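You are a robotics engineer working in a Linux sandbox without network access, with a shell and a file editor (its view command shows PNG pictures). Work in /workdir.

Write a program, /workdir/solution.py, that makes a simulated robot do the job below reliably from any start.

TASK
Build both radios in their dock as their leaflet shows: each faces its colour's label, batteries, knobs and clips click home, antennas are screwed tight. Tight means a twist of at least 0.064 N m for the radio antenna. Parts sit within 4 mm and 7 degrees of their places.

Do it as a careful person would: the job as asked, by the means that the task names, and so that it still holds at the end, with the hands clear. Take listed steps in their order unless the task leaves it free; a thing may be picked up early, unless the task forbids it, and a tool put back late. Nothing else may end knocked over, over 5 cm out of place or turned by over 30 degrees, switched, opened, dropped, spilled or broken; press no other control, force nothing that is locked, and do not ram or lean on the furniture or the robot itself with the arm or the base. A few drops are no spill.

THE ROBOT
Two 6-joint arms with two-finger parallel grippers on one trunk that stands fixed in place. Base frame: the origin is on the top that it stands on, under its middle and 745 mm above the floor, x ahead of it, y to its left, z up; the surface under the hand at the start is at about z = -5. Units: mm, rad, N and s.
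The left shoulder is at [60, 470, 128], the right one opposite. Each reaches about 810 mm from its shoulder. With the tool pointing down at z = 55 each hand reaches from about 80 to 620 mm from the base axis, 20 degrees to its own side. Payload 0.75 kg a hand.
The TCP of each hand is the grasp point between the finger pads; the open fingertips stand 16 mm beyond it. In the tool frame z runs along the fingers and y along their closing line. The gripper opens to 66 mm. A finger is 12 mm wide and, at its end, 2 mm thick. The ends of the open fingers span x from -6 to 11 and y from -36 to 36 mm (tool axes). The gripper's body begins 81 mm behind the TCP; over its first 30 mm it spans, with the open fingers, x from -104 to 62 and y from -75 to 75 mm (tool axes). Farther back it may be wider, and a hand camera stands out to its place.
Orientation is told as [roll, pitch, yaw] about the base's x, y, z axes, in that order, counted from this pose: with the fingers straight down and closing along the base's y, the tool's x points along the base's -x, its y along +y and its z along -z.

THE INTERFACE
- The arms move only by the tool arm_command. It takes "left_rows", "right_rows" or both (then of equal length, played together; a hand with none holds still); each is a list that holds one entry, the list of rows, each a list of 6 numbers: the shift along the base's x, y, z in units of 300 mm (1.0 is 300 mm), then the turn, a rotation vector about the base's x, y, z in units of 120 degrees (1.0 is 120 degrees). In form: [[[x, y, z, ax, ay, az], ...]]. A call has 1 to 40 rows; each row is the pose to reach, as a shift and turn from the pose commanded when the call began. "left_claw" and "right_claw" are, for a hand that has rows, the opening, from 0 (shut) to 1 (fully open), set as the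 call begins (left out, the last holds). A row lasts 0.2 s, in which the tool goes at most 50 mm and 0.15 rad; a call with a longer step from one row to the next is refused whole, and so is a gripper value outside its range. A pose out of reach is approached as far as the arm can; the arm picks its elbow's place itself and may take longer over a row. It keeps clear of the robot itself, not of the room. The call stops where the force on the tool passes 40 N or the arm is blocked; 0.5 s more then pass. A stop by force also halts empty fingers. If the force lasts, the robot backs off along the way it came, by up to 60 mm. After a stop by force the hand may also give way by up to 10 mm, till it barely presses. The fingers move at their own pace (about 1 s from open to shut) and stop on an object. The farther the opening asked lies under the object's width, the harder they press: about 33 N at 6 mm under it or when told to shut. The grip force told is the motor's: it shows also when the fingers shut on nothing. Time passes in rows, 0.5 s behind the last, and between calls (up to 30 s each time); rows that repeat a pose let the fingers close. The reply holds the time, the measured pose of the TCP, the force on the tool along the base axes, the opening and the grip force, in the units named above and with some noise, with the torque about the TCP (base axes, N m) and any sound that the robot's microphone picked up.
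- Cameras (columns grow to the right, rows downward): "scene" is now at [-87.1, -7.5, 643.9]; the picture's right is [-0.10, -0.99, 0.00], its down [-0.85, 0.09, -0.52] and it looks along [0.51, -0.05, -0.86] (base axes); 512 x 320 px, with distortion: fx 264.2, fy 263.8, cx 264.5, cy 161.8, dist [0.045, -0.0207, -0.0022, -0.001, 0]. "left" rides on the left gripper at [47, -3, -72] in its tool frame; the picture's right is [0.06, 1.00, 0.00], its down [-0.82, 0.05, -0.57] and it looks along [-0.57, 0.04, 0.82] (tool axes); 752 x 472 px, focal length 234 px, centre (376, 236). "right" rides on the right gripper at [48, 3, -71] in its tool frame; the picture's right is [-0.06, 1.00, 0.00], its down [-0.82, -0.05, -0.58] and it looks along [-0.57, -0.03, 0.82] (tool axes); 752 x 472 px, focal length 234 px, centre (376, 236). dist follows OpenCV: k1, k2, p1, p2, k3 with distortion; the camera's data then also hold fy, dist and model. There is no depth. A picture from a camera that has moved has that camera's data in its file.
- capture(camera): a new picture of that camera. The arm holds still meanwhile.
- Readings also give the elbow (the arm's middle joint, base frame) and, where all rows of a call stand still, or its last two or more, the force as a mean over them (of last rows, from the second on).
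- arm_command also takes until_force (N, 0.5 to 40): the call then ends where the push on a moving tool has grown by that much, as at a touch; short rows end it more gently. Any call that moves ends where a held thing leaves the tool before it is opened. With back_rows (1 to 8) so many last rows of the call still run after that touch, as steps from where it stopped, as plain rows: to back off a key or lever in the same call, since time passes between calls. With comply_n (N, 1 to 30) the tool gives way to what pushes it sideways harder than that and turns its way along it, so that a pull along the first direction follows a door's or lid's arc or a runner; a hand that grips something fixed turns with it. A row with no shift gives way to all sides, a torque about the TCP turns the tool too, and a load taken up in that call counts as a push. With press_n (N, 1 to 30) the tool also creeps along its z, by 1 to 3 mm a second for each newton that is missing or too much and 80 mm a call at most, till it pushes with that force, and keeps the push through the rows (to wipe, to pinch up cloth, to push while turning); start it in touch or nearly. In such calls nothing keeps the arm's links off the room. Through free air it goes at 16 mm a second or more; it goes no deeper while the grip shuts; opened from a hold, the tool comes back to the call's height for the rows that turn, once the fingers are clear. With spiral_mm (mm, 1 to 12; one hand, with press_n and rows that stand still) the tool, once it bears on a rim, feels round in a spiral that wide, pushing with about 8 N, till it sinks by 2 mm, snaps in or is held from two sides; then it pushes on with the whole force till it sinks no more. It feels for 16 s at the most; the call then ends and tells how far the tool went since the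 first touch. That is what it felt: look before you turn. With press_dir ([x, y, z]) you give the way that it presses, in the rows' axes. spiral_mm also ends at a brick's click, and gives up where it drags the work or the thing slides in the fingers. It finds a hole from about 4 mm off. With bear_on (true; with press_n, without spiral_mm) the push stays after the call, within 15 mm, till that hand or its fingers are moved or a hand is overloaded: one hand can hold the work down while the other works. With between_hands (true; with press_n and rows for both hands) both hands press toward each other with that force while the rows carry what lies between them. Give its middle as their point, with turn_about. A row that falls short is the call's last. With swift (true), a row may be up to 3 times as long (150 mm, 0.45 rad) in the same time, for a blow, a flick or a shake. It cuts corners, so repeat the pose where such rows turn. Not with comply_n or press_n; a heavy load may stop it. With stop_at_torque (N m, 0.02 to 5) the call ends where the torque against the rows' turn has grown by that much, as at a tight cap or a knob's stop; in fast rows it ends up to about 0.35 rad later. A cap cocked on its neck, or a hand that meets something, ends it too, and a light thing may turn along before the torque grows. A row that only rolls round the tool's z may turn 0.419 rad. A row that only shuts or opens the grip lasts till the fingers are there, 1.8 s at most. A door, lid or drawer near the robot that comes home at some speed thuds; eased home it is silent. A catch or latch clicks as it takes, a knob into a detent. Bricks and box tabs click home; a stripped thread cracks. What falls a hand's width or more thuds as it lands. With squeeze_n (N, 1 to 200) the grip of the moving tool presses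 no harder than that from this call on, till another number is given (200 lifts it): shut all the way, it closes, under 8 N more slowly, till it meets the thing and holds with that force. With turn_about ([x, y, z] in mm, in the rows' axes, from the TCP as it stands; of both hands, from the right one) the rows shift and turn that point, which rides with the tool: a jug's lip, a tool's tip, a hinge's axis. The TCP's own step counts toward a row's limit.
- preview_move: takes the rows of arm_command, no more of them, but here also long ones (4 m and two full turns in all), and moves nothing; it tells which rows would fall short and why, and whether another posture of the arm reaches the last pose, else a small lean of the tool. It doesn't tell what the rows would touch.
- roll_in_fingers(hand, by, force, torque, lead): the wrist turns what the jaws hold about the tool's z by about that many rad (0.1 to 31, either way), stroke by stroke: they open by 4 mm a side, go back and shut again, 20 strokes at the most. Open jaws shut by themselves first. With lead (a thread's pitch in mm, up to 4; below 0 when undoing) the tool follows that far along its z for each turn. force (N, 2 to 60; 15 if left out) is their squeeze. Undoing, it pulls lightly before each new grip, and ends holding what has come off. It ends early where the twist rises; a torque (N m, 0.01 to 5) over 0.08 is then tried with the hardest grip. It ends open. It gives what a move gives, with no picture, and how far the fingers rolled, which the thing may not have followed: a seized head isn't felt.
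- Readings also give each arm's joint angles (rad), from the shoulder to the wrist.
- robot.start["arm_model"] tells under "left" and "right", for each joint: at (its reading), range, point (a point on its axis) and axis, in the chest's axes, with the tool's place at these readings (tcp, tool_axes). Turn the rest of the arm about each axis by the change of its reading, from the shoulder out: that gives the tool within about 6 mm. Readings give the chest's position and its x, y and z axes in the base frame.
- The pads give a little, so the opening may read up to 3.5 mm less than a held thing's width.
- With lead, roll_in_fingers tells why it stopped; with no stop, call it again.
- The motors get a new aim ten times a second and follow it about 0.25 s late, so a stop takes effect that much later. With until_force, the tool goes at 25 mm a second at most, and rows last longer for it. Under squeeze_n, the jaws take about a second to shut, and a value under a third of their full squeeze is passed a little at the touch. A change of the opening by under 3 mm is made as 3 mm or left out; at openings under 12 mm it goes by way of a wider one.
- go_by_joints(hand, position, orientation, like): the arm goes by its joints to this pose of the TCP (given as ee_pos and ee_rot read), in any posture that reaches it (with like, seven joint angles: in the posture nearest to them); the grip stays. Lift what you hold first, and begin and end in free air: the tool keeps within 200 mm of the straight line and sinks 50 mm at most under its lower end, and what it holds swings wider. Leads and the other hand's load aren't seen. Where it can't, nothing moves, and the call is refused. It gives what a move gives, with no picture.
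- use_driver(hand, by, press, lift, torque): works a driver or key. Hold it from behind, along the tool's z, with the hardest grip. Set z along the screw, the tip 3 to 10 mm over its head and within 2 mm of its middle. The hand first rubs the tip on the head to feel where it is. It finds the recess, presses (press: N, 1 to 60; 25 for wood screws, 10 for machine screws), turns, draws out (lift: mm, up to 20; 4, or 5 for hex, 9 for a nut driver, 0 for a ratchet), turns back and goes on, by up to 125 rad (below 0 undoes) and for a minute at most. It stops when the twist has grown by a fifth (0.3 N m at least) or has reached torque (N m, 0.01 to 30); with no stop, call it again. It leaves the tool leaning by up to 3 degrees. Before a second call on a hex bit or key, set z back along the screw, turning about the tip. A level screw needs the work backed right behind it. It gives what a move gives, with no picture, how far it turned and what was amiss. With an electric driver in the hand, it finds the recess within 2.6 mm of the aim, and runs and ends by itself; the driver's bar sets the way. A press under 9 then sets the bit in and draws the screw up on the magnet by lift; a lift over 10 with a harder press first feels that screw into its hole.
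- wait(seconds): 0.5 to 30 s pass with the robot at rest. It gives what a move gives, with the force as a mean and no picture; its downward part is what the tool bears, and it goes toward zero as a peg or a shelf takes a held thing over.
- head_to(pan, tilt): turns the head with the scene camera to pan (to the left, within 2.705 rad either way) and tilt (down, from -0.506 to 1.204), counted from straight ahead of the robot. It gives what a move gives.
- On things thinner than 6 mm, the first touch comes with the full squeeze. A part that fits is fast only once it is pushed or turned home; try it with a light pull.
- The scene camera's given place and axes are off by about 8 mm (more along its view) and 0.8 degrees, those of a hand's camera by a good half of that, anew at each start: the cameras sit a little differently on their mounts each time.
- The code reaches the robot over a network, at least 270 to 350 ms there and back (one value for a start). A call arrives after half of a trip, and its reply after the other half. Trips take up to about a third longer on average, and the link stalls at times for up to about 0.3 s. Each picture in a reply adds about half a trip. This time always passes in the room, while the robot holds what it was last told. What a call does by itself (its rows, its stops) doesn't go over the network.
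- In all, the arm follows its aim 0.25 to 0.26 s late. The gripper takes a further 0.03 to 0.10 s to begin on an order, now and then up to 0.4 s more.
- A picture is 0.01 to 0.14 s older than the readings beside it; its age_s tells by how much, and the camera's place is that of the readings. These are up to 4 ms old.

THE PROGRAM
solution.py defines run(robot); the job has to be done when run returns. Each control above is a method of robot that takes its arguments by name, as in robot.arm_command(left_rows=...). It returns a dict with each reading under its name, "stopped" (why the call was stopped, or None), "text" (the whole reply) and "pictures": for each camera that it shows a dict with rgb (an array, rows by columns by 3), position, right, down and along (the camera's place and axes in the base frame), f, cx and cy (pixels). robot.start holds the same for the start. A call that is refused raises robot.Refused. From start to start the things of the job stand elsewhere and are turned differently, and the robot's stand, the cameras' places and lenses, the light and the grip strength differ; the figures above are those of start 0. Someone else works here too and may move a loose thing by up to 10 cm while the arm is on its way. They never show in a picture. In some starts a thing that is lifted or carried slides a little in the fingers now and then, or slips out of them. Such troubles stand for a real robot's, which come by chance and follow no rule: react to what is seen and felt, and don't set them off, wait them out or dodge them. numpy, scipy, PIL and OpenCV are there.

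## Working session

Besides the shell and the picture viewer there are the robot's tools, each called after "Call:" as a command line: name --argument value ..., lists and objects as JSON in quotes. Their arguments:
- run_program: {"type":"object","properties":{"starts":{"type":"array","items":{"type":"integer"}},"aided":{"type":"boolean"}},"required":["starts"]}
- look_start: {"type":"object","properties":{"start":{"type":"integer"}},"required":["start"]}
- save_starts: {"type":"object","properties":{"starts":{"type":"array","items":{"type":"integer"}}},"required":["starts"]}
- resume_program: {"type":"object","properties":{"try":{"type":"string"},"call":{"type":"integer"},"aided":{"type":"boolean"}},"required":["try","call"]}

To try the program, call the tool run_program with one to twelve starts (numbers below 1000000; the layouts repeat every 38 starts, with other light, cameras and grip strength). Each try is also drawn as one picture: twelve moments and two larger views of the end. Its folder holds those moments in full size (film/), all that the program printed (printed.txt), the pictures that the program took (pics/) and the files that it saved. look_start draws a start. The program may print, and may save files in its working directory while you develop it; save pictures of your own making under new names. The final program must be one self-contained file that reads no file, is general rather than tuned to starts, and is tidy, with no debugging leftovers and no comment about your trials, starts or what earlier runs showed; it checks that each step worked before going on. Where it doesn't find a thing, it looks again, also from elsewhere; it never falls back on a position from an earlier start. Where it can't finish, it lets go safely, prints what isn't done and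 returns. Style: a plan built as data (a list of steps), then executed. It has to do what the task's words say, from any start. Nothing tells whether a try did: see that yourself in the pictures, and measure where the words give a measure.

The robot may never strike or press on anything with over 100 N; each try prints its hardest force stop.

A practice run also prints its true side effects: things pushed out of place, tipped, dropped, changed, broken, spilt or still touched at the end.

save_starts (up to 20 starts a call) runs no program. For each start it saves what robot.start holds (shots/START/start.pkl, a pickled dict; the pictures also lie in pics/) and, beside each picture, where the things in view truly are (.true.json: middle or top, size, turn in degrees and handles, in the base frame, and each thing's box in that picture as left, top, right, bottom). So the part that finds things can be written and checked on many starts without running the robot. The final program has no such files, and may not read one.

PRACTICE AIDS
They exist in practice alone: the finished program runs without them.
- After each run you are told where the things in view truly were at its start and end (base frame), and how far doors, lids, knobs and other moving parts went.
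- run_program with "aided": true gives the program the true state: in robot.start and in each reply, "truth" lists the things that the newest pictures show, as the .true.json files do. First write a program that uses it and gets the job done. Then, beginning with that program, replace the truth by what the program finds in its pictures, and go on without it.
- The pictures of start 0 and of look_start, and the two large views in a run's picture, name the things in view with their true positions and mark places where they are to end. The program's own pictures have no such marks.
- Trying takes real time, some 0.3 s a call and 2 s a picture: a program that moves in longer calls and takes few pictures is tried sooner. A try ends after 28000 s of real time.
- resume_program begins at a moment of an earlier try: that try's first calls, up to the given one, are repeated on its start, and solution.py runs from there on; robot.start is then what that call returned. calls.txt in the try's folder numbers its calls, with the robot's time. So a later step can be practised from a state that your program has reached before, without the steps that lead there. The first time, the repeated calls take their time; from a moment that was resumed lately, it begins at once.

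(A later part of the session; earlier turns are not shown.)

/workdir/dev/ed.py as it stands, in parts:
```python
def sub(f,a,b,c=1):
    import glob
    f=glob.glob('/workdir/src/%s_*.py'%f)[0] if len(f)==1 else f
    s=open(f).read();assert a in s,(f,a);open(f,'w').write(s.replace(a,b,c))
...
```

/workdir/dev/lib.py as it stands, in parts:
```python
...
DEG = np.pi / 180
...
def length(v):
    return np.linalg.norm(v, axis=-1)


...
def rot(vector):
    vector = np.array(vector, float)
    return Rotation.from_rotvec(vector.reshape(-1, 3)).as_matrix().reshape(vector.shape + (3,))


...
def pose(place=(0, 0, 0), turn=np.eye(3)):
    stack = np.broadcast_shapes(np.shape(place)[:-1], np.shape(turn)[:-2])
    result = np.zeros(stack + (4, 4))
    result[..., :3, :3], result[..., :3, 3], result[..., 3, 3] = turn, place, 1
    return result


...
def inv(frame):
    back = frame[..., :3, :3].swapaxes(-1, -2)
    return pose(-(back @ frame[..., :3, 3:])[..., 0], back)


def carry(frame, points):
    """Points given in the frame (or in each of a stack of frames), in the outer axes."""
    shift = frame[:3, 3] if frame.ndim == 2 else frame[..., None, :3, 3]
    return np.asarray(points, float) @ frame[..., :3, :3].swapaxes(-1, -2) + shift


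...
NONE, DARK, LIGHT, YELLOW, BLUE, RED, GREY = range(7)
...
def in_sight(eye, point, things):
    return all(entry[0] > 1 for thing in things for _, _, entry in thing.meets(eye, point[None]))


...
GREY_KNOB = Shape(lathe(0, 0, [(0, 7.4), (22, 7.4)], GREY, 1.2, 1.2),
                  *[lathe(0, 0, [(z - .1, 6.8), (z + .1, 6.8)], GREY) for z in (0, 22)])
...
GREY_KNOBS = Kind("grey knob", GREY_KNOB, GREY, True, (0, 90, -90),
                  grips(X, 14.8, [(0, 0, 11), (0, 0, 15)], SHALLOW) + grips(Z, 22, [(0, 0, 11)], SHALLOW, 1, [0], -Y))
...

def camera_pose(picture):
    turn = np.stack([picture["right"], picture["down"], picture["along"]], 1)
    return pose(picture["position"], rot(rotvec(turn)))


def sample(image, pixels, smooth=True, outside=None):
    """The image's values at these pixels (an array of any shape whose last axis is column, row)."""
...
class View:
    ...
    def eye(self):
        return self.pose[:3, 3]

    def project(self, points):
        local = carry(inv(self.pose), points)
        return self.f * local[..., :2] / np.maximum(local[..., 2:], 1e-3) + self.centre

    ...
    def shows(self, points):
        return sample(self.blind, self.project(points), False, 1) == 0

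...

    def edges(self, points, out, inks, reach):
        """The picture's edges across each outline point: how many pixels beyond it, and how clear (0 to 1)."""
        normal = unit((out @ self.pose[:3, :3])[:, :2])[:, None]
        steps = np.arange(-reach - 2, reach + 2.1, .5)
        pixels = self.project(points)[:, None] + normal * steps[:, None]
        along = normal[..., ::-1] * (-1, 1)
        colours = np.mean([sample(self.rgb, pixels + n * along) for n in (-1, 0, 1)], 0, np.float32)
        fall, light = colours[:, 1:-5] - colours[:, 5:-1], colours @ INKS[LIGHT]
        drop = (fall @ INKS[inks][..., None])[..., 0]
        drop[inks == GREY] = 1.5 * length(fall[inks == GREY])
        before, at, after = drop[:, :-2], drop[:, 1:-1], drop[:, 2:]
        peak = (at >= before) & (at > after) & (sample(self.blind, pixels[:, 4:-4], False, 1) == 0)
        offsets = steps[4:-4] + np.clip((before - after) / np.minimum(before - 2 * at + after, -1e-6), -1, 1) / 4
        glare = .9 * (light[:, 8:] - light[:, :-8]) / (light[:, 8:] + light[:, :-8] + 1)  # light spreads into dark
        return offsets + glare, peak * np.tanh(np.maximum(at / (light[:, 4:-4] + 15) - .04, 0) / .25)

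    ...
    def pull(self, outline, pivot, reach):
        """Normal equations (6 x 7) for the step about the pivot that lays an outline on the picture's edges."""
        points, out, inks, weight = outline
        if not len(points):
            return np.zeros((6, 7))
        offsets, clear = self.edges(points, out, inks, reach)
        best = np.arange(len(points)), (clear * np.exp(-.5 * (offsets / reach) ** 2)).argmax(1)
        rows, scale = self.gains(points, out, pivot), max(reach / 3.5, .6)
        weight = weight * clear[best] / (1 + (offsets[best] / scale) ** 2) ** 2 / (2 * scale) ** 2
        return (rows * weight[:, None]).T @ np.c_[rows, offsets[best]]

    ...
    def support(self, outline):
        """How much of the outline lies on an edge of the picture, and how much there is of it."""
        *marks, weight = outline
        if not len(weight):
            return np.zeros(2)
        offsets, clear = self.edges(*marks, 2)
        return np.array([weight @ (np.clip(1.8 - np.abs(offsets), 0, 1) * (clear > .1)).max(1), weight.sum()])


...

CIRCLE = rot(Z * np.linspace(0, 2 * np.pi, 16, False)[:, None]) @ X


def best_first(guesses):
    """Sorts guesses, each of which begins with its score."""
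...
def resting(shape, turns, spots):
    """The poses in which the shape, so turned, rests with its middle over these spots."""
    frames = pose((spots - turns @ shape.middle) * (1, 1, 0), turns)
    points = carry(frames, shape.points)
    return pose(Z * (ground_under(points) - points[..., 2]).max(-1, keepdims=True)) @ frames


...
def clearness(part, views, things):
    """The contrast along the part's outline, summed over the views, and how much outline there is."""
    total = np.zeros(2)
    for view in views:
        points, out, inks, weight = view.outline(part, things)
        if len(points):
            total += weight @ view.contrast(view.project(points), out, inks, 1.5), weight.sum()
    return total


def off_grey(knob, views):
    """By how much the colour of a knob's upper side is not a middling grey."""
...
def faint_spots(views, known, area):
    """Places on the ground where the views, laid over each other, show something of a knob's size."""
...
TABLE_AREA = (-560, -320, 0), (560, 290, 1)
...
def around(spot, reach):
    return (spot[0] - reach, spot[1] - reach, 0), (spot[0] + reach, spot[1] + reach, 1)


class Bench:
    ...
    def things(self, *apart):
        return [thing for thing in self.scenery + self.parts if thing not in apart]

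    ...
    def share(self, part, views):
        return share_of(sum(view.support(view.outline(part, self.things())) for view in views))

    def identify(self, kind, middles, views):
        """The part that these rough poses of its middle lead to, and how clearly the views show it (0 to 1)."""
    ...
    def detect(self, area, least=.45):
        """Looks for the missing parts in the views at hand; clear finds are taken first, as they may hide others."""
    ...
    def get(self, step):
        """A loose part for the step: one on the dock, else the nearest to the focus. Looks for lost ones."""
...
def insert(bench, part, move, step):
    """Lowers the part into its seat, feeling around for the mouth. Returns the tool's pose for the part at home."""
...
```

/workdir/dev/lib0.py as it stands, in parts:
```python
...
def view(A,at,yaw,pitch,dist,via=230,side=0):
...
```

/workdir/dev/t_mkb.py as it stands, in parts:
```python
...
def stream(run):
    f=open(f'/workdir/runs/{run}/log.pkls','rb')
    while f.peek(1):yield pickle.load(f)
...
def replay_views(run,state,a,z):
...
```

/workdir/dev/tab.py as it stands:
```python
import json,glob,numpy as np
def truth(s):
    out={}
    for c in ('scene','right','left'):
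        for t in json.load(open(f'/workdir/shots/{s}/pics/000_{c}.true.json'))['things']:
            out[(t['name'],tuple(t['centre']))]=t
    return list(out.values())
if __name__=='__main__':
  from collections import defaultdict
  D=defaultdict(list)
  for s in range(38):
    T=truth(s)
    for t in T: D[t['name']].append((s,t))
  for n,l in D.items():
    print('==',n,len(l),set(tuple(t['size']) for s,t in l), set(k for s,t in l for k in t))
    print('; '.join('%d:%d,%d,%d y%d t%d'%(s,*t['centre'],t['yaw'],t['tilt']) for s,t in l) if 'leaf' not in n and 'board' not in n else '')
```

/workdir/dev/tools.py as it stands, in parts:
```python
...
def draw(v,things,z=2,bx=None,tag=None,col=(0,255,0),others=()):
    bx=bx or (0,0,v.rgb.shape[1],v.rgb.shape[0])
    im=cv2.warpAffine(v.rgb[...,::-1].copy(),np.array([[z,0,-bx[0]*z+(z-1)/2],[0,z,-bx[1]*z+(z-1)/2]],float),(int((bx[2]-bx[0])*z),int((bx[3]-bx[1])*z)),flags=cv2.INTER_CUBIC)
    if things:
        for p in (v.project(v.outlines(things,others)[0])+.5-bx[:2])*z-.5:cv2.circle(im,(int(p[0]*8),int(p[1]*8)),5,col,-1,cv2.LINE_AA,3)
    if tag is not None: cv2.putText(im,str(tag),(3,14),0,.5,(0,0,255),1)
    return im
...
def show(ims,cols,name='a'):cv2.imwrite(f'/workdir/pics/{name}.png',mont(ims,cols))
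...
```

```bash
cd /workdir && cat src/g_bench.py
```

```text
# ---------------------------------------------------------------- what the robot knows

TABLE_AREA = (-560, -320, 0), (560, 290, 1)
SLIP = 12  # how far a load may slide out of the fingers on its way
SLOTS = np.array([(s * x, 70, 8.0) for s in SIDES for x in (261, 279)])
HOLDERS = {ANTENNAS: [pose((s * 345, 70, 0)) for s in SIDES]}


def inside(spot, area):
    return all(area[0][k] < spot[k] < area[1][k] for k in (0, 1))


def around(spot, reach):
    return (spot[0] - reach, spot[1] - reach, 0), (spot[0] + reach, spot[1] + reach, 1)


class Bench:
    """The arms, the things on the table and the pictures taken of them."""

    def __init__(self, robot, needed=()):
        self.robot, self.arms = robot, [Arm(robot, side) for side in SIDES]
        self.leaflets = [Thing(LEAFLET, pose((side * 270, 250, TABLE_Z))) for side in SIDES]
        self.scenery, self.parts, self.views = FIXTURES + self.leaflets, [], []
        self.radios, self.needed = {}, list(needed)
        self.focus = self.lost_at = None  # where the part in work was put down; where a part went missing
        self.overview, self.barred = None, []  # the head's view; tool poses that could not be reached
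        self.losses = 0  # how often a part was lost since one was last found where it was expected

    def other(self, arm):
        return self.arms[arm.side < 0]

    def things(self, *apart):
        return [thing for thing in self.scenery + self.parts if thing not in apart]

    def obstacles(self, arm, *apart):
        return self.things(arm.load, *apart) + arm_as_things(self.other(arm))

    def seat(self, step):
        return self.radios.get(step.side, DOCK).pose @ pose(step.seat)

    def admit(self, part):
        self.parts.append(part.flip(X) if part.kind in KNOBS and hole_on_top(part) > 0 else part)

    def forget(self, part):
        self.parts.remove(part)
        self.lost_at, self.views, self.losses = part.middle if self.losses % 3 < 2 else None, [], self.losses + 1

    def confirm(self, part, view):
        """Brings a part's pose up to date by a new view; a part that is not there any more is forgotten."""
        for older in (4, 0):
            part.views = [view] + part.views[:older]
            self.refit(part, part.views, pose(part.middle), doubt((2, 2, .3), (.7, .7, 4)))
            share = self.share(part, [view])
            if share > .7:
                break
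        contrast, amount = clearness(part, [view], self.things())
        debug_view(self, view, part, share)  # DEBUG
        trace("  confirm", float(contrast / (amount + .01)), float(amount), float(hole_on_top(part)) if part.kind in KNOBS else "")  # DEBUG
        if part.kind in KNOBS and hole_on_top(part) > .05:
            part.flip(X).doubtful = share < .4
            raise Setback("the %s lies the other way round" % part.kind.name)
        least_share, least_contrast = max(.6 - .2 * self.losses, .3), .27 if part.kind is GREY_KNOBS else .35
        if amount > 8 and (share < least_share or contrast < least_contrast * amount):
            self.forget(part)
            raise Setback("the %s is not where it was" % part.kind.name)
        self.losses = 0

    def is_free(self, part, frame):
        points = carry(frame, part.shape.points)
        return all(other.distance(points).min() > 2 for other in self.parts if other is not part)

    def travel(self, arm, goal, gap=None):
        balls = hand_balls(max(arm.gap, gap or 0), arm.load and arm.load.shape, arm.grasp)
        if arm.load:
            balls.append(balls[-1] + (0, 0, SLIP, 0))
        way = find_way(arm, goal, balls, self.obstacles(arm))
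        if way is None:
            raise Setback("no free way for the %s arm" % arm.name)
        arm.follow(arm.paced(way), gap, dwell=2)

    def withdraw(self, arm):
        if np.abs(arm.joints - arm.rest).max() > .1:
            self.travel(arm, arm.rest)

    @contextmanager
    def trying(self, tool):
        """Bars a tool pose from later plans if what is done with it ends in a setback."""
        self.barred.append(tool)
        yield
        self.barred.pop()

    def reach(self, arm, tool, gap=None):
        self.withdraw(self.other(arm))
        with self.trying(tool):
            self.travel(arm, np.clip(arm.model.joints(arm.eased(tool)), LOWEST - .05, HIGHEST + .05), gap)

    def find_bearings(self):
        for arm in self.arms:
            arm.follow(arm.paced([arm.rest]), OPEN)
        for pan, tilt in ((0, 1), (.35, .9), (-.35, .9), (0, .7), (0, 1.2)):
            picture = self.robot.capture(camera="scene")["pictures"]["scene"]
            self.overview = View(picture, camera_pose(picture))
            base = find_dock(self.overview)
            if base is not None:
                break
            self.robot.head_to(pan=pan, tilt=tilt)
        else:
            raise Setback("the dock was not found")
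        self.scenery.append(Thing(TRUNK, base))
        for arm in self.arms:
            arm.model = Calibration(base @ arm.shoulder, arm.mount)
            arm.base = Thing(ARM_BASE, arm.model.shoulder())
            self.scenery.append(arm.base)

    def look(self, arm):
        view = arm.capture()
        if arm.load:
            arm.load.pose = arm.tool @ inv(arm.grasp)
        if locate_camera(view, arm.model.camera_doubt(arm.joints), self.parts) > .5:
            arm.model.add(arm.joints, view.pose, fixture_pull(view, self.parts, 2))
            arm.base.pose = arm.model.shoulder()
        self.views.append(view)
        return view

    def refit(self, part, views, pivot, spread, reach=12):
        """Lays a part on the views' edges, so many pixels off at most; its spread is about the pivot pose.

        Returns the share of its outline that fits.
        """
        before, things = part.pose, self.things()
        attached, axes = inv(pivot) @ before, np.kron(np.eye(2), pivot[:3, :3])
        spread, outlines = axes @ spread @ axes.T, [view.outline(part, things) for view in views]
        ballots = [view.ballot(outline, pivot[:3, 3], reach)
                   for view, outline in zip(views, outlines) if len(outline[0])]

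        def merit(frames, slack):
            steps = change(pivot, frames)
            return sum(count(steps, slack) for count in ballots) - .5 * (steps @ np.linalg.inv(spread) * steps).sum(1)

        def pull(frame, reach):
            part.pose = frame @ attached
            return sum(view.pull(view.outline(part, things), frame[:3, 3], reach) for view in views)

        start = hunt(pivot, 2 * spread, merit, (4, 3, 3, 2, 2))
        part.pose = settle(start, pull, (4, 3, 2, 2), spread, pivot) @ attached
        if part.kind.round:
            part.pose = pose(part.pose[:3, 3], rot(swing(before[:3, 2], part.pose[:3, 2])) @ before[:3, :3])
        return self.share(part, views)

    def share(self, part, views):
        return share_of(sum(view.support(view.outline(part, self.things())) for view in views))

    def identify(self, kind, middles, views):
        """The part that these rough poses of its middle lead to, and how clearly the views show it (0 to 1)."""
        things = self.things()
        guesses = best_first(sharpened(kind, middle, views[:5], things) for middle in middles)
        parts = [part for merit, part in guesses[:3] if merit > .1]
        if not parts:
            return 0, None
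        if not kind.round:
            parts += [Part(kind, parts[0].pose, views).flip(axis) for axis in (X, Y, Z)]
        for part in parts:
            self.refit(part, views, pose(part.middle), doubt(2, 1.5 if kind in KNOBS else 5), 8)
        part = max(parts, key=lambda part: clearness(part, views, things) @ (1, -.4))
        contrast, amount = clearness(part, views, things)
        score = contrast / (amount + part.shape.radius / 2)
        return (score + self.share(part, views)) / 2 - off_grey(part, views) if kind is GREY_KNOBS else score, part

    def missing(self):
        wanted = Counter(self.needed)
        wanted.subtract(part.kind for part in self.loose())
        return [kind for kind, count in wanted.items() if count > 0]

    def loose(self):
        return [part for part in self.parts if part not in self.radios.values()]

    def has_room(self, part):
        points, others = carry(part.pose, part.shape.points), [other for other in self.parts if other is not part]
        depths = [points[:, 2] - ground_under(points)] + [thing.distance(points) for thing in self.things(part, DOCK)]
        return (points[:, 2].min() > TABLE_Z - 3.5 and all(np.mean(depth < -2) < .2 for depth in depths)
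                and all(part.distance(other.middle) > 0 < other.distance(part.middle) for other in others))

    def find_by_ink(self, ink, area):
        """Guesses, each a score and a part, at the missing parts of this ink."""
        clues = [(view, evidence(view, ink, self.things())) for view in self.views]
        for patch in inked_patches(clues, area):
            def worth(clue):
                told = sample(clue[1], clue[0].project(patch + 15 * Z), True, 0) != 0
                return told.mean() / length(clue[0].eye - patch.mean(0)) ** 2

            near, guesses = sorted(clues, key=worth, reverse=True)[:8], [(0, None)]
            for kind in self.missing():
                if kind.ink == ink and 9 * len(patch) > kind.footprint / 3 and guesses[-1][0] < .7:
                    middles = [holder @ pose(kind.shape.middle) for holder in HOLDERS.get(kind, []) * 2
                               if length(patch - holder[:3, 3]).min() < 15]
                    middles += rough_poses(kind, patch, near, 10)
                    guesses.append(self.identify(kind, middles, [view for view, _ in near[:6]]))
            yield best_first(guesses)[0]

    def find_grey(self, area):
        """Guesses at the grey knobs, which hardly differ from the ground."""
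        turns = [rot(Z * heading * DEG) @ rot(X * 90 * DEG) for heading in range(0, 180, 20)] + [np.eye(3)]
        for spot in faint_spots(self.views, self.things(), area) + [spot for spot in SLOTS if inside(spot, area)]:
            near = [view for view in sorted(self.views, key=lambda view: length(view.eye - spot))
                    if view.shows(spot) and in_sight(view.eye, spot, self.things())][:6]
            middles = resting(GREY_KNOB, np.array(turns), spot) @ pose(GREY_KNOB.middle)
            if BOARD_RIM.distance(spot * (1, 1, 0)) < 15:
                middles = [*middles, *[pose(spot * (1, 1, 0) + Z, rot(Z * heading * DEG) @ rot(X * tilt * DEG))
                                       for tilt in (55, 90) for heading in range(0, 360 if tilt < 90 else 180, 30)]]
            yield self.identify(GREY_KNOBS, middles, near)

    def detect(self, area, least=.45):
        """Looks for the missing parts in the views at hand; clear finds are taken first, as they may hide others."""
        for ink, clear in ((YELLOW, .58), (BLUE, .58), (RED, .58), (DARK, .7), (GREY, .55)):
            while any(kind.ink == ink for kind in self.missing()):
                known, guesses = len(self.parts), self.find_grey(area) if ink == GREY else self.find_by_ink(ink, area)
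                for score, part in best_first(guesses):
                    bar = least if len(self.parts) == known and ink != GREY else clear
                    if part:  # DEBUG
                        part.score = score, self.share(part, part.views)  # DEBUG
                        debug_guess(self, part, score > bar and part.kind in self.missing() and self.has_room(part))  # DEBUG
                    if score > bar and part.kind in self.missing() and self.has_room(part):
                        self.admit(part)
                        part.doubtful = (ink == GREY or score < clear or self.share(part, part.views) < .84
                                         or (part.kind in KNOBS and hole_on_top(part) > -.2))
                if len(self.parts) == known:
                    break
            for view in self.views:
                view.blurred.clear()

    def viewpoints(self, arm, points, lowest):
        """Free postures from which the hand's camera looks down on the points, and how well each shows each point."""
        low, high = points.min(0) - 120, points.max(0) + 120
        lean = rot(DICE.normal(size=(2000, 3)) * (.25, .25, 0))
        tools = pose(DICE.uniform((*low[:2], lowest), (*high[:2], 215), (2000, 3)),
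                     lean @ rot(Z * DICE.uniform(-np.pi, np.pi, (2000, 1))) @ DOWN)
        joints = arm.model.joints(tools[lean[:, 2, 2] > .87])
        joints = np.vstack([joints[within_limits(joints)], arm.rest])
        room = arm_room(arm, joints, hand_balls(OPEN), self.obstacles(arm), 35)
        joints = joints[room >= room.max()]
        probe = View(self.robot.start["pictures"][arm.name], arm.mount)
        probe.blind = probe.cover(fingers_at(np.eye(4), OPEN), 25)
        probe.blind[:30] = probe.blind[:, :60] = probe.blind[:, -60:] = 1
        cameras = arm.model.camera(joints)
        nearness = np.minimum(1, (lowest + 90) / length(points - cameras[:, None, :3, 3]))
        return joints, probe.shows(carry(arm.mount @ inv(cameras), points)) * nearness ** 3

    def tour(self, arm, joints, worth, count):
        """Looks from those of the postures that together show the most."""
        seen, novelty, views = np.zeros(worth.shape[1]), np.ones(len(joints)), []
        self.withdraw(self.other(arm))
        for _ in range(2 * count):
            best = np.argmax(novelty * (worth / (.5 + seen) ** 2).sum(1))
            novelty = np.minimum(novelty, length(joints - joints[best]))
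            with suppress(Setback):
                self.travel(arm, joints[best], OPEN)
                views.append(self.look(arm))
                seen += worth[best]
            if len(views) == count:
                return views
        raise Setback("the %s arm finds no place to look from" % arm.name)

    def sweep(self, arm, area, count, lowest=190):
        return self.tour(arm, *self.viewpoints(arm, lattice(*area, 40).reshape(-1, 3), lowest), count)

    def inspect(self, part):
        """Looks at a doubtful part from close by and from several sides, and makes it out anew."""
        arm, spot, things = self.arms[int(part.middle[0] > 0)], part.middle, self.things(part)
        joints, worth = self.viewpoints(arm, spot[None], 85)
        best = np.argsort(-worth[:, 0])[:120]
        eyes = arm.model.camera(joints[best])[:, :3, 3]
        free = np.array([[in_sight(eye, spot, things)] for eye in eyes])
        facing = unit(eyes - spot) @ part.pose[:3, :3] * (.7, .7, 1.3)
        views = self.tour(arm, joints[best], worth[best] * free * np.maximum(np.c_[facing, -facing], 0) ** 2, 3)
        self.parts.remove(part)
        known = len(self.parts)
        self.views += [view for view in part.views if view not in self.views]
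        self.detect(around(spot, part.shape.radius + 15))
        if len(self.parts) == known:
            score, again = self.identify(part.kind, [part.pose @ pose(part.shape.middle)] * 3, views)
            if score > .6 and self.has_room(again):
                self.admit(again)
        for found in self.parts[known:]:
            found.doubtful = False

    def search_dock(self, step):
        """Looks for the step's part on the dock and in its seat, where it shows only by its outline."""
        kind, shape = step.kind, step.kind.shape
        views = self.sweep(self.arms[step.side > 0], around((0, 0), 81), 6, 130)
        spots = lattice((-90, -40, 0), (91, 41, 1), 20).reshape(-1, 3)
        frames = [frame for turn, penalty in turns_of(kind, 30) if not penalty for frame in resting(shape, turn, spots)]
        frames = [frame for frame in frames if self.has_room(Part(kind, frame))]
        frames += [self.seat(step) @ pose(Z * height) for height in np.linspace(0, step.mouth, 9)]
        score, part = self.identify(kind, np.array(frames) @ pose(shape.middle), views)
        if part:  # DEBUG
            part.score = score, self.share(part, part.views)  # DEBUG
            trace("  on dock", len(frames), float(score))  # DEBUG
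            debug_guess(self, part, score > .5 and self.has_room(part))  # DEBUG
        if score > .5 and self.has_room(part):
            self.admit(part)

    def get(self, step):
        """A loose part for the step: one on the dock, else the nearest to the focus. Looks for lost ones."""
        searches = 0
        for _ in range(14):
            parts = [part for part in self.loose() if part.kind is step.kind]
            if self.lost_at is not None:
                spot, self.lost_at = self.lost_at, None
                self.sweep(self.arms[int(spot[0] > 0)], around(spot, 121), 5, 150)
                self.detect(around(spot, 230))
                if step.kind in self.missing() and DOCK.distance(spot * (1, 1, 0)) < 80:
                    self.search_dock(step)
            elif parts:
                part = min(parts, key=lambda part: (ground_under(part.middle) <= 0, length(part.middle - self.focus)))
                if not part.doubtful:
                    return part
                self.inspect(part)
            elif searches < 3:
                searches += 1
                self.views = []
                for arm in self.arms:
                    self.sweep(arm, around((arm.side * 260, -10), 261), 6 + 2 * searches, 170)
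                self.detect(TABLE_AREA)
        raise Setback("no %s was found" % step.kind.name)

    def see_fingers(self, arm, views):
        """Calibrates the camera's mount by the fingers, which stand out in the mean of the views."""
        view = View(self.robot.start["pictures"][arm.name], arm.model.mount())
        view.rgb, fingers = np.mean([v.rgb for v in views], 0).astype(np.uint8), fingers_at(np.eye(4), OPEN)

        def pull(mount, reach):
            view.pose = mount
            return view.pull(view.outlines(fingers), view.eye, reach) * np.r_[np.ones(6), -1]

        mount = settle(view.pose, pull, (14, 10, 7, 5, 3, 2, 2), arm.model.spread[12:, 12:] + doubt(.5, .2))
        arm.model.add_fingers(mount, pull(mount, 2))
        blind = view.cover(fingers, 4)
        for view in views:
            view.blind = blind

    def survey(self):
        for arm in self.arms:
            views = self.sweep(arm, around((0, 0), 61), 3) + self.sweep(arm, around((arm.side * 240, -10), 221), 7)
            self.see_fingers(arm, views)
        for leaflet in self.leaflets:
            place_leaflet(leaflet, [self.overview, *self.views])
        self.detect(TABLE_AREA)
```

```bash
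cd /workdir && cat dev/t_48.py dev/t_48b.py dev/t_mkb.py dev/tools.py; ls dev; ls; nproc
```

```text
from t_mkb import *
b=get('039_start48');spot=np.array([112.7,-52.1,7.4])
vs=[v for v in sorted(b.views,key=lambda v:length(v.eye-spot)) if v.shows(spot) and in_sight(v.eye,spot,b.things())]
ims=[draw(v,[],4,around(v,spot,35),tag='%d'%length(v.eye-spot)) for v in vs[:5]]
b=replay_views('039_start48',5,327,380)
vs=[v for v in sorted(b.views,key=lambda v:length(v.eye-spot)) if v.shows(spot) and in_sight(v.eye,spot,b.things())]
ims+=[draw(v,[],4,around(v,spot,35),tag='%d #%d'%(length(v.eye-spot),v.n)) for v in vs[:5]]
show(ims,5)
from t_mkb import *
run='039_start48';spot=np.array([112.7,-52.1,7.4])
b,st=load(f'/workdir/runs/{run}/state5.pkl');V=[];S=None
for i,(n,kw,o) in enumerate(stream(run)):
    if n!='capture':[x.read(o) for x in b.arms]
    elif kw['camera']=='scene':S=o['pictures']['scene']['rgb']
    elif i>326:
        a=b.arms[kw['camera']=='right'];v=View(o['pictures'][a.name],a.model.camera(a.joints));v.n=i
        if length(v.eye-spot)<270:
            v.blind=v.cover(fingers_at(a.tool,a.gap),4)
            if v.shows(spot) and in_sight(v.eye,spot,b.things()):V.append(v)
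V.sort(key=lambda v:length(v.eye-spot));print([(v.n,int(length(v.eye-spot)),int(v.rgb.mean())) for v in V])
ims=[cv2.resize(S[...,::-1],(500,314))]+[cv2.resize(draw(v,[],1,tag=v.n),(500,314)) for v in V[:5]]
show(ims,3)
show([draw(v,[],3,around(v,spot,38),tag='%d #%d'%(length(v.eye-spot),v.n)) for v in V[:12]],6,'b')
from tools import *
import os
def stream(run):
    f=open(f'/workdir/runs/{run}/log.pkls','rb')
    while f.peek(1):yield pickle.load(f)
class R2(Replay):
    def __init__(s,st):s.start=st
    def capture(s,**k):return s.next
    def arm_command(s,**k):return s.last
def rebuild(run):
    L=stream(run);st=next(L)[2];r=R2(st);r.last=st;b=Bench(r,[s.kind for s in PLAN]);T=[]
    for n,kw,o in L:
        for t in o.get('truth') or []:
            if not any(t['name']==u['name'] and length(np.subtract(t['centre'],u['centre']))<14 for u in T):T.append(t)
        r.next=o
        if n=='capture':
            if kw['camera']=='scene':b.find_bearings()
            else:
                a=b.arms[kw['camera']=='right'];b.look(a);vs=[v for v in b.views if v.arm is a]
                if len(vs)==10:b.see_fingers(a,vs)
                if len(b.views)==20:break
        else:
            r.last=o
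            for a in b.arms:a.read(o)
    b.truth=T;b.D=true_dock(T)
    for l in b.leaflets:place_leaflet(l,[b.overview]+b.views)
    return b
ALL=sorted(r for r in os.listdir('/workdir/runs') if r[:3] in os.environ.get('R','029 030 032 033').split())
def get(run):
    f='/tmp/bench_%s.pkl'%run
    if not os.path.exists(f):dump(rebuild(run),f)
    return load(f)
if __name__=='__main__':
    for run in ALL[int(sys.argv[1])::2]:b=get(run);print(run[2:].replace('_start',':'),len([t for t in b.truth if t['name'] in KN]),end=' ',flush=True)
def replay_views(run,state,a,z):
    "the bench of a saved state, with the views of calls a..z"
    b,st=load(f'/workdir/runs/{run}/state{state}.pkl');b.views=[];b.robot=b.arms[0].robot=b.arms[1].robot=R2(st)
    for i,(n,kw,o) in enumerate(stream(run)):
        if i>z:return b
        if n!='capture':[x.read(o) for x in b.arms]
        elif i>=a and kw['camera']!='scene':b.robot.next=o;b.look(b.arms[kw['camera']=='right']).n=i;b.T=o.get('truth')
    return b
import sys,pickle,json,glob,time
sys.path.insert(0,'/workdir/dev')
from lib import *
import lib
from mont import mont
from tab import truth
np.set_printoptions(precision=2,suppress=True,linewidth=200)
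def draw(v,things,z=2,bx=None,tag=None,col=(0,255,0),others=()):
    bx=bx or (0,0,v.rgb.shape[1],v.rgb.shape[0])
    im=cv2.warpAffine(v.rgb[...,::-1].copy(),np.array([[z,0,-bx[0]*z+(z-1)/2],[0,z,-bx[1]*z+(z-1)/2]],float),(int((bx[2]-bx[0])*z),int((bx[3]-bx[1])*z)),flags=cv2.INTER_CUBIC)
    if things:
        for p in (v.project(v.outlines(things,others)[0])+.5-bx[:2])*z-.5:cv2.circle(im,(int(p[0]*8),int(p[1]*8)),5,col,-1,cv2.LINE_AA,3)
    if tag is not None: cv2.putText(im,str(tag),(3,14),0,.5,(0,0,255),1)
    return im
def around(v,p,r):
    u=v.project(np.array(p)[None])[0];return (int(u[0])-r,int(u[1])-r,int(u[0])+r,int(u[1])+r)
def show(ims,cols,name='a'):cv2.imwrite(f'/workdir/pics/{name}.png',mont(ims,cols))
def true_dock(T):
    A=sorted([t['centre'] for t in T if 'antenna' in t['name']],key=lambda c:-c[1]);A=np.array(A,float)
    R=rot(swing(X,unit((A[-1]-A[0])*(1,1,0))));return pose((A[0]+A[-1])/2-R@(0,70,42.5),R)
HALF={'body':59,'battery':39,'clip':34,'grey':11,'red':8.5,'antenna':42.5,'leaflet':132.5}
def true_pose(t,dock):
    h=[v for k,v in HALF.items() if k in t['name']]
    return inv(dock)@pose(t['centre'],rot(Z*t['yaw']*DEG)@rot(X*t['tilt']*DEG))@pose(-Z*(h[0] if h else 0))
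def read_log(run):
    import os
    if os.path.exists(f'/workdir/runs/{run}/log.pkl'):return pickle.load(open(f'/workdir/runs/{run}/log.pkl','rb'))
    L=[];f=open(f'/workdir/runs/{run}/log.pkls','rb')
    while f.peek(1):L.append(pickle.load(f))
    return L
class Fake:
    def __init__(s,start):s.start=start
    def capture(s,**k):return s.next
    def arm_command(s,**k):return s.start
def rebuild(run,upto=18):
    L=read_log(run);r=Fake(L[0][2]);b=Bench(r);b.truth={}
    for n,kw,o in L:
        if len(b.views)>=upto:break
        for t in o.get('truth') or []:b.truth[t['name'],tuple(np.round(np.array(t['centre'])/1))]=t
        r.next=o
        if n=='capture':
            if kw['camera']=='scene':b.find_bearings()
            else:
                a=b.arms[kw['camera']=='right'];b.look(a);vs=[v for v in b.views if v.arm is a]
                if len(vs)==9:b.see_fingers(a,vs)
        else:
            for a in b.arms:a.read(o)
    T=[]
    for l in b.leaflets:place_leaflet(l,b.views)
    for t in b.truth.values():
        if not any(t['name']==u['name'] and length(np.subtract(t['centre'],u['centre']))<14 for u in T):T.append(t)
    b.truth=T;b.D=true_dock(T)
    return b
KN={'yellow radio body':YELLOW_BODY,'blue radio body':BLUE_BODY,'battery pack':BATTERIES,'belt clip':CLIPS,'grey channel knob':GREY_KNOBS,'red volume knob':RED_KNOBS,'radio antenna':ANTENNAS}
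def true_bench(s):
    st=pickle.load(open(f'/workdir/shots/{s}/start.pkl','rb'));b=Bench(Fake(st));T=truth(s);D=true_dock(T)
    b.scenery+=[Thing(TRUNK,inv(D))]+[Thing(ARM_BASE,inv(D)@a.shoulder) for a in b.arms]
    for l,t in zip(b.leaflets,[t for t in T if 'leaf' in t['name']]):l.pose=true_pose(t,D)
    for a in b.arms:a.model=Calibration(inv(D)@a.shoulder,a.mount);a.joints=a.rest;a.base=Thing(ARM_BASE,inv(D)@a.shoulder)
    b.parts=[Part(KN[t['name']],true_pose(t,D)) for t in T if t['name'] in KN]
    return b
def _named(robot):
    d={k:v for k,v in lib.__dict__.items() if isinstance(v,(Shape,Thing,Kind))};d.update({'STAND%d'%i:t for i,t in enumerate(STANDS)});return d
def cached(run):
    import os
    f='/tmp/bench_%s.pkl'%run
    if not os.path.exists(f):
        b=rebuild(run);ids={id(v):k for k,v in _named(0).items()};b.robot.next=None
        for v in b.views:v.blurred={}
        class P(pickle.Pickler):
            def persistent_id(s,o):return ids.get(id(o))
        with open(f,'wb') as h:P(h).dump(b)
    class U(pickle.Unpickler):
        def persistent_load(s,k):return _named(0)[k]
    return U(open(f,'rb')).load()
RUNS=['012_start0','012_start5','021_start4']+['024_start%d'%s for s in (3,7,13,14,15,17,20,26,34,37)]
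class Replay:
    class Refused(Exception):pass
    def __init__(s,run):s.L=read_log(run);s.start=s.L[0][2];s.i=0
    def __getattr__(s,n):
        def f(**kw):
            s.i+=1;assert s.L[s.i][0]==n,(s.i,n,s.L[s.i][0]);return s.L[s.i][2]
        return f
def _gs(v):return {k:x for k,x in v.__dict__.items() if k not in('tone','white')}|{'blurred':{}}
View.__getstate__=_gs
def dump(o,f):
    ids={id(v):k for k,v in _named(0).items()}
    class P(pickle.Pickler):
        def persistent_id(s,o):return 'robot' if isinstance(o,(Replay,)) else ids.get(id(o))
    with open(f,'wb') as h:P(h).dump(o)
def load(f):
    class U(pickle.Unpickler):
        def persistent_load(s,k):return None if k=='robot' else _named(0)[k]
    return U(open(f,'rb')).load()
lib.trace=lib.debug_view=lib.debug_guess=lib.debug_truth=lambda *a:0
both.sh
cal0.py
cal2.pkl
cal22.pkl
cal4.pkl
calib.pkl
clean.sh
crops.py
ed.py
fing0.py
kin0.py
lib.py
lib0.py
mk.sh
mk0.sh
model0.py
mont.py
plot.py
rep.sh
rep2.sh
rs.sh
t_13.py
t_14.py
t_21.py
t_25.py
t_29.py
t_30.py
t_48.py
t_48b.py
t_a.py
t_ant.py
t_cmd.py
t_conf.py
t_d18.py
t_det.py
t_early.py
t_fit.py
t_fv.py
t_fw.py
t_g.py
t_g2.py
t_g3.py
t_g4.py
t_g5.py
t_g6.py
t_g7.py
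t_gc.py
t_gc2.py
t_hk.py
t_inhand.py
t_ins.py
t_k.py
t_l.py
t_l2.py
t_lay.py
t_m.py
t_mem.py
t_mkb.py
t_mv.py
t_n.py
t_n2.py
t_o.py
t_om.py
t_p.py
t_plan.py
t_q.py
t_r.py
t_rec.py
t_ref.py
t_sag.py
t_self.py
t_slip.py
t_slip2.py
t_u.py
t_v.py
t_w.py
t_way.py
tab.py
tools.py
top.py
un.py
vis0.py
vs.py
x1.py
x2.py
x_aid.py
x_drop.py
x_guard.py
x_survey.py
x_weak.py
dev
pics
runs
shots
solution.py
src
start0
2
```

```bash
cd /workdir && ls runs | tr '\n' ' '; echo; ls /tmp/bench_* | wc -l; cat dev/t_g7.py dev/t_det.py dev/both.sh; cat > dev/t_sat.py <<'E'
from t_mkb import *
seen={}
for run in sorted(os.listdir('/workdir/runs')):
    s=int(run.split('start')[1].split('_')[0]) if 'start' in run else None
    if os.path.exists(f'/workdir/runs/{run}/log.pkls') and s not in seen:
        st=next(stream(run))[2]
        if 'left' not in st['pictures'] or 'right' not in st['pictures']:continue
        seen[s]=[(int(np.percentile(st['pictures'][c]['rgb'].mean(2),70)),int(100*(st['pictures'][c]['rgb'].min(2)>248).mean())) for c in ('left','right','scene')]
print(' '.join('%d:%s'%(s,'/'.join('%d,%d'%x for x in v)) for s,v in sorted(seen.items())))
E
cd dev && python t_sat.py
```

```text
002_start1 012_start0 012_start5 021_start4 024_start13 024_start14 024_start15 024_start17 024_start20 024_start26 024_start3 024_start34 024_start37 024_start7 025_start2 025_start5 026_start5 029_start0 029_start1 029_start2 029_start3 029_start4 029_start6 029_start7 029_start8 030_start13 030_start15 030_start16 030_start20 030_start26 030_start29 030_start34 030_start36 031_start26 031_start29 032_start10 032_start11 032_start12 032_start14 032_start17 032_start18 032_start19 032_start9 033_start13 033_start16 033_start17 033_start18 033_start21 033_start22 033_start26 033_start29 033_start36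 034_start10 034_start11 034_start12 034_start13 034_start14 034_start18 034_start21 034_start29 034_start9 035_start14 035_start19 035_start23 035_start24 035_start25 035_start27 035_start28 035_start30 035_start31 035_start32 035_start33 035_start35 036_start13 036_start23 036_start24 036_start25 036_start30 036_start37 036_start43 036_start5 037_start38 037_start39 037_start40 037_start41 037_start42 037_start51 037_start62 037_start63 038_start44 038_start45 038_start46 038_start47 038_start51 038_start63 039_start48 039_start49 039_start50 039_start52 039_start53 039_start54 039_start55 039_start56 
35
from t_g3 import *
import re
R=[];IM=[]
for run in ['029_start0','029_start2','030_start13','033_start21']:
    b,_=bench(run);tr=open(f'/workdir/runs/{run}/trace.txt').read()
    N={int(m.group(1)) for m in re.finditer(r'#(\d+) grey knob[^\n]*\n  confirm',tr)}
    b.parts=[p for p in b.parts if p.kind in(RED_KNOBS,CLIPS,ANTENNAS)]+[Part(s.kind,pose(s.seat)) for s in PLAN[:2]]
    for i,(n,kw,o) in enumerate(stream(run)):
        if not N or i>max(N):break
        if n!='capture':[a.read(o) for a in b.arms]
        elif i in N:
            b.robot=b.arms[0].robot=b.arms[1].robot=R2(o);b.robot.next=o;v=b.look(b.arms[kw['camera']=='right'])
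            G=[carry(inv(b.D),t['centre']) for t in o['truth'] if 'grey' in t['name']]
            if not G:continue
            g=min(G,key=lambda g:length(g-v.eye))
            if length(g-v.eye)>190:continue
            turns=[rot(Z*h*DEG)@rot(X*90*DEG) for h in range(0,180,20)]+[np.eye(3)]
            sc,p=b.identify(GREY_KNOBS,pose(g,np.array(turns)),[v])
            if not p:IM+=[draw(v,[],2,around(v,g,60),i)];print(run,i,g,v.shows(g));continue
            c,a=clearness(p,[v],b.things());r=[length(p.middle-g),c/a,b.share(p,[v]),off_grey(p,[v])]
            p.pose=pose(30*unit(v.pose[:3,0]*(1,1,0)))@p.pose;sh=b.refit(p,[v],pose(p.middle),doubt((2,2,.3),(.7,.7,4)));c,a=clearness(p,[v],b.things());R+=[r+[c/(a+.01),sh]]
print(len(R));print(np.percentile(R,[0,5,50,95,100],axis=0).T)
show(IM,4)
from tools import *
import os
def judge(p):
    T=[t for t in b.truth if KN.get(t['name']) is p.kind];t=min(T,key=lambda t:length(carry(inv(b.D),t['centre'])-p.middle));P=true_pose(t,b.D)
    e=length(carry(inv(b.D),t['centre'])-p.middle);a=np.degrees(np.arccos(abs(P[:3,2]@p.pose[:3,2])*.99999)) if p.kind.round else length(change(P,p.pose)[3:])/DEG
    return '%s %s'%(p.kind.name[:2],'/'.join('%d'%(100*s) for s in np.atleast_1d(p.score)))+(' !e%.0f a%.0f'%(e,a) if e>2.5 or a>7 else '')
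G=[]
lib.debug_guess=lambda b,p,ok:G.append(p)
for run in RUNS[int(sys.argv[1])::2] if len(sys.argv[1])==1 else sys.argv[1:]:
    b=cached(run);b.needed=[s.kind for s in PLAN];t0=time.time();G.clear()
    if os.environ.get('TL'):b.scenery[-2:]=[Thing(LEAFLET,true_pose(t,b.D)) for t in b.truth if 'leaf' in t['name']]
    b.detect(TABLE_AREA)
    rest=sorted([p for p in G if p not in b.parts],key=lambda p:-np.atleast_1d(p.score)[0])[:int(os.environ.get('N',2))]
    print(run[9:],'|'.join(judge(p) for p in b.parts),'MISSING'*bool(b.missing()),*[k.name[:2] for k in b.missing()],'REJ','|'.join(judge(p) for p in rest),'%ds'%(time.time()-t0),flush=True)
    pickle.dump([(p.kind.name,p.pose,[b.views.index(v) for v in p.views]) for p in b.parts],open('/tmp/parts_%s.pkl'%run,'wb'))
#!/bin/sh
cd /workdir; cat src/*.py > dev/lib.py; cd dev; export OMP_NUM_THREADS=1; (python $1 0 > /tmp/a1 2>&1 & python $1 1 > /tmp/a2 2>&1; wait); cat /tmp/a1 /tmp/a2
0:153,0/182,0/181,0 1:154,0/192,0/177,0 2:160,0/172,0/184,0 3:165,0/183,0/190,0 4:204,4/181,0/212,1 5:185,0/195,0/197,0 6:211,2/235,10/209,1 7:178,0/196,0/208,1 8:170,0/188,0/179,0 9:173,0/191,0/211,1 10:154,0/157,0/174,0 11:166,0/175,0/184,0 12:154,0/187,0/167,0 13:167,1/146,0/170,0 14:148,0/169,0/171,0 15:170,0/163,0/169,0 16:221,8/220,9/209,1 17:188,0/189,0/206,0 18:167,0/182,0/166,0 19:177,0/179,0/195,0 20:209,0/224,10/201,2 21:181,0/184,0/188,0 22:201,5/190,0/173,0 23:168,0/220,4/188,0 24:180,0/158,0/179,0 25:222,12/165,0/217,3 26:155,0/182,0/216,3 27:158,0/176,0/176,0 28:167,0/174,0/168,0 29:197,0/160,0/173,0 30:164,0/197,0/167,0 31:178,0/160,0/162,0 32:200,5/183,0/177,0 33:173,0/173,0/164,0 34:169,0/178,0/147,0 35:154,0/196,0/180,0 36:210,5/197,0/187,0 37:189,0/191,0/212,1 38:157,0/167,0/167,0 39:189,3/218,4/182,0 40:180,0/165,0/180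,0 41:176,0/214,4/190,0 42:161,0/171,0/179,0 43:173,0/191,0/144,0 44:157,0/161,0/165,0 45:134,0/183,0/171,0 46:161,0/193,7/216,4 47:184,0/165,0/189,0 48:184,0/254,34/176,0 49:158,0/173,0/161,0 50:166,0/196,1/171,0 51:176,0/158,0/168,0 52:162,0/162,0/163,0 53:132,0/163,0/175,0 54:147,0/182,0/165,0 55:192,3/184,0/184,0 56:166,0/175,0/167,0 62:199,0/221,7/195,0 63:181,0/173,0/178,0
```

```bash
cd /workdir && cat > dev/t_48c.py <<'E'
from t_mkb import *
def report(b,spot,tag):
    turns=[rot(Z*h*DEG)@rot(X*90*DEG) for h in range(0,180,20)]+[np.eye(3)]
    near=[v for v in sorted(b.views,key=lambda v:length(v.eye-spot)) if v.shows(spot) and in_sight(v.eye,spot,b.things())][:6]
    sc,p=b.identify(GREY_KNOBS,resting(GREY_KNOB,np.array(turns),spot)@pose(GREY_KNOB.middle),near)
    F=faint_spots(b.views,b.things(),TABLE_AREA);d=[length((f-spot)[:2]) for f in F]
    c,a=clearness(p,near,b.things())
    print(tag,'rank',int(np.argmin(d)),'of',len(F),'d %.0f'%min(d),'score %.2f err %.1f contrast %.2f amount %.0f share %.2f off %.2f'%(sc,length(p.middle-spot),c/a,a,b.share(p,near),off_grey(p,near)))
    for v in near:
        ring=p.middle+Z*7+5*CIRCLE;c,a=clearness(p,[v],b.things())
        print('   ',v.arm.name,int(length(v.eye-spot)),'c %.2f a %.0f sh %.2f'%(c/(a+.01),a,b.share(p,[v])),v.white,np.median(sample(v.rgb,v.project(ring)),0))
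    return [draw(v,[],4,around(v,spot,28)) for v in near]+[draw(v,[p],4,around(v,spot,28),others=b.things()) for v in near]
if __name__=='__main__':
    b=get('039_start48')
    G=[carry(inv(b.D),t['centre']) for t in b.truth if 'grey' in t['name']];print(G)
    b.needed=[k for k in b.needed if k is not GREY_KNOBS];b.detect(TABLE_AREA)
    ims=[]
    for g in G:
        if g[0]>0:ims+=report(b,g,'survey')
    b=replay_views('039_start48',5,327,380)
    ims+=report(b,np.array([112.7,-52.1,7.4]),'sweep')
    show(ims,6)
E
cat src/*.py > dev/lib.py; cd dev && python t_48c.py
```

```text
[array([-379.54,  -37.15,    6.5 ]), array([150.94, -13.09,   6.5 ])]
survey rank 6 of 19 d 6 score 0.50 err 2.1 contrast 0.46 amount 138 share 0.70 off 0.07
    right 272 c 0.34 a 26 sh 0.47 [255. 255. 255.] [255.  254.5 254.5]
    right 286 c 0.32 a 24 sh 0.52 [255. 255. 255.] [254.  254.  254.5]
    right 300 c 0.36 a 25 sh 0.64 [255. 255. 255.] [255.  255.  253.5]
    right 315 c 0.47 a 23 sh 0.70 [255. 255. 255.] [254. 254. 254.]
    left 328 c 0.65 a 17 sh 0.99 [215. 206. 202.] [202.5 193.5 192.5]
    left 335 c 0.69 a 23 sh 0.98 [233. 220. 214.] [208.5 197.5 195. ]
sweep rank 5 of 19 d 5 score 0.45 err 0.7 contrast 0.39 amount 114 share 0.66 off 0.06
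    right 255 c 0.36 a 29 sh 0.71 [255. 255. 255.] [248.  245.5 242.5]
    right 282 c 0.73 a 2 sh 0.45 [255. 255. 255.] [252.  251.5 251. ]
    right 315 c 0.25 a 23 sh 0.44 [255. 255. 255.] [255. 255. 253.]
    right 356 c 0.30 a 22 sh 0.55 [255. 255. 255.] [255. 255. 255.]
    right 368 c 0.54 a 21 sh 0.77 [255. 255. 255.] [254.5 254.5 252.5]
    right 433 c 0.53 a 18 sh 0.84 [255. 255. 255.] [254.5 253.5 250.5]
```

View /workdir/pics/a.png

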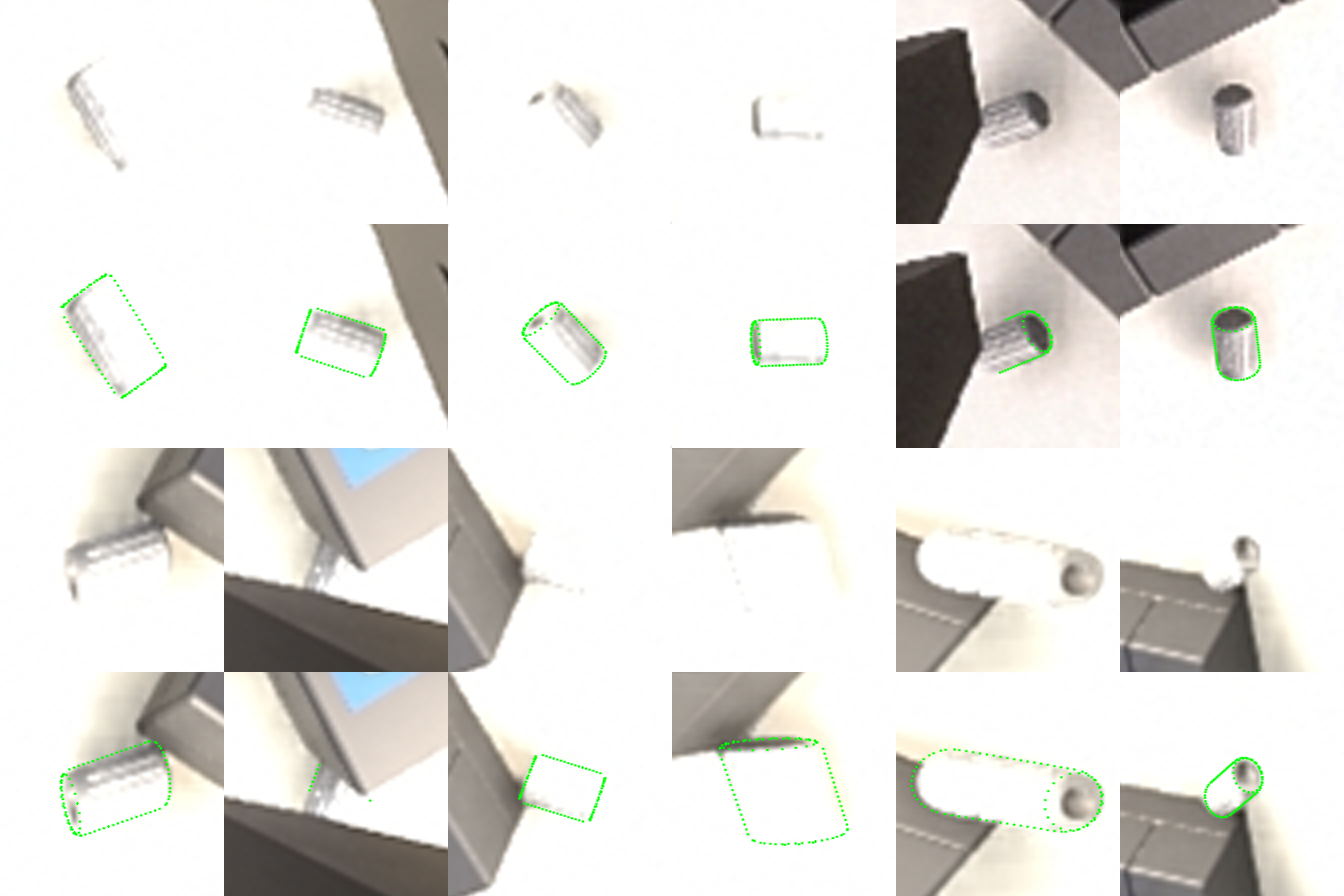

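```bash
cd /workdir && cp -r src /tmp/src_039 && cat dev/ed.py && cat > /tmp/e.py <<'E'
import sys;sys.path.insert(0,'/workdir/dev')
from ed import *
sub('c','''    def edges(self, points, out, inks, reach):''','''    def trust(self, points, inks):
        """How much it counts what shows at outline points: grey is lost where the picture is burnt out."""
        burnt = sample(self.rgb, self.project(points)[:, None] + 2 * CIRCLE[::2, :2]).mean(2).min(1) > 249
        return np.where(burnt & (inks == GREY), .25, 1)

    def edges(self, points, out, inks, reach):''')
sub('c','''        *marks, weight = outline
        if not len(weight):
            return np.zeros(2)
        offsets, clear = self.edges(*marks, 2)
''','''        points, out, inks, weight = outline
        if not len(points):
            return np.zeros(2)
        (offsets, clear), weight = self.edges(points, out, inks, 2), weight * self.trust(points, inks)
''')
sub('f','''        if len(points):
            total += weight @''','''        if len(points):
            weight = weight * view.trust(points, inks)
            total += weight @''')
sub('f','''CIRCLE = rot(Z * np.linspace(0, 2 * np.pi, 16, False)[:, None]) @ X


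''','')
sub('c','''def camera_pose(picture):''','''CIRCLE = rot(Z * np.linspace(0, 2 * np.pi, 16, False)[:, None]) @ X


def camera_pose(picture):''')
E
python /tmp/e.py; cat src/*.py > dev/lib.py; cd dev && python t_48c.py
```

```text
def sub(f,a,b,c=1):
    import glob
    f=glob.glob('/workdir/src/%s_*.py'%f)[0] if len(f)==1 else f
    s=open(f).read();assert a in s,(f,a);open(f,'w').write(s.replace(a,b,c))
def cut(f,a,z,b):
    "replace from a up to (not including) z; z=None: to the end"
    import glob
    f=glob.glob('/workdir/src/%s_*.py'%f)[0] if len(f)==1 else f
    s=open(f).read();i=s.index(a);j=len(s) if z is None else s.index(z,i+1);open(f,'w').write(s[:i]+b+s[j:])
[array([-379.54,  -37.15,    6.5 ]), array([150.94, -13.09,   6.5 ])]
survey rank 6 of 19 d 6 score 0.62 err 2.1 contrast 0.55 amount 114 share 0.85 off 0.07
    right 272 c 0.51 a 17 sh 0.73 [255. 255. 255.] [255.  254.5 254.5]
    right 286 c 0.44 a 18 sh 0.71 [255. 255. 255.] [254.  254.  254.5]
    right 300 c 0.43 a 20 sh 0.79 [255. 255. 255.] [255.  255.  253.5]
    right 315 c 0.58 a 19 sh 0.84 [255. 255. 255.] [254. 254. 254.]
    left 328 c 0.65 a 17 sh 0.99 [215. 206. 202.] [202.5 193.5 192.5]
    left 335 c 0.69 a 23 sh 0.98 [233. 220. 214.] [208.5 197.5 195. ]
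sweep rank 5 of 19 d 5 score 0.55 err 0.7 contrast 0.47 amount 94 share 0.80 off 0.06
    right 255 c 0.42 a 24 sh 0.85 [255. 255. 255.] [248.  245.5 242.5]
    right 282 c 0.73 a 2 sh 0.45 [255. 255. 255.] [252.  251.5 251. ]
    right 315 c 0.38 a 15 sh 0.69 [255. 255. 255.] [255. 255. 253.]
    right 356 c 0.43 a 16 sh 0.69 [255. 255. 255.] [255. 255. 255.]
    right 368 c 0.53 a 20 sh 0.81 [255. 255. 255.] [254.5 254.5 252.5]
    right 433 c 0.57 a 17 sh 0.89 [255. 255. 255.] [254.5 253.5 250.5]
```

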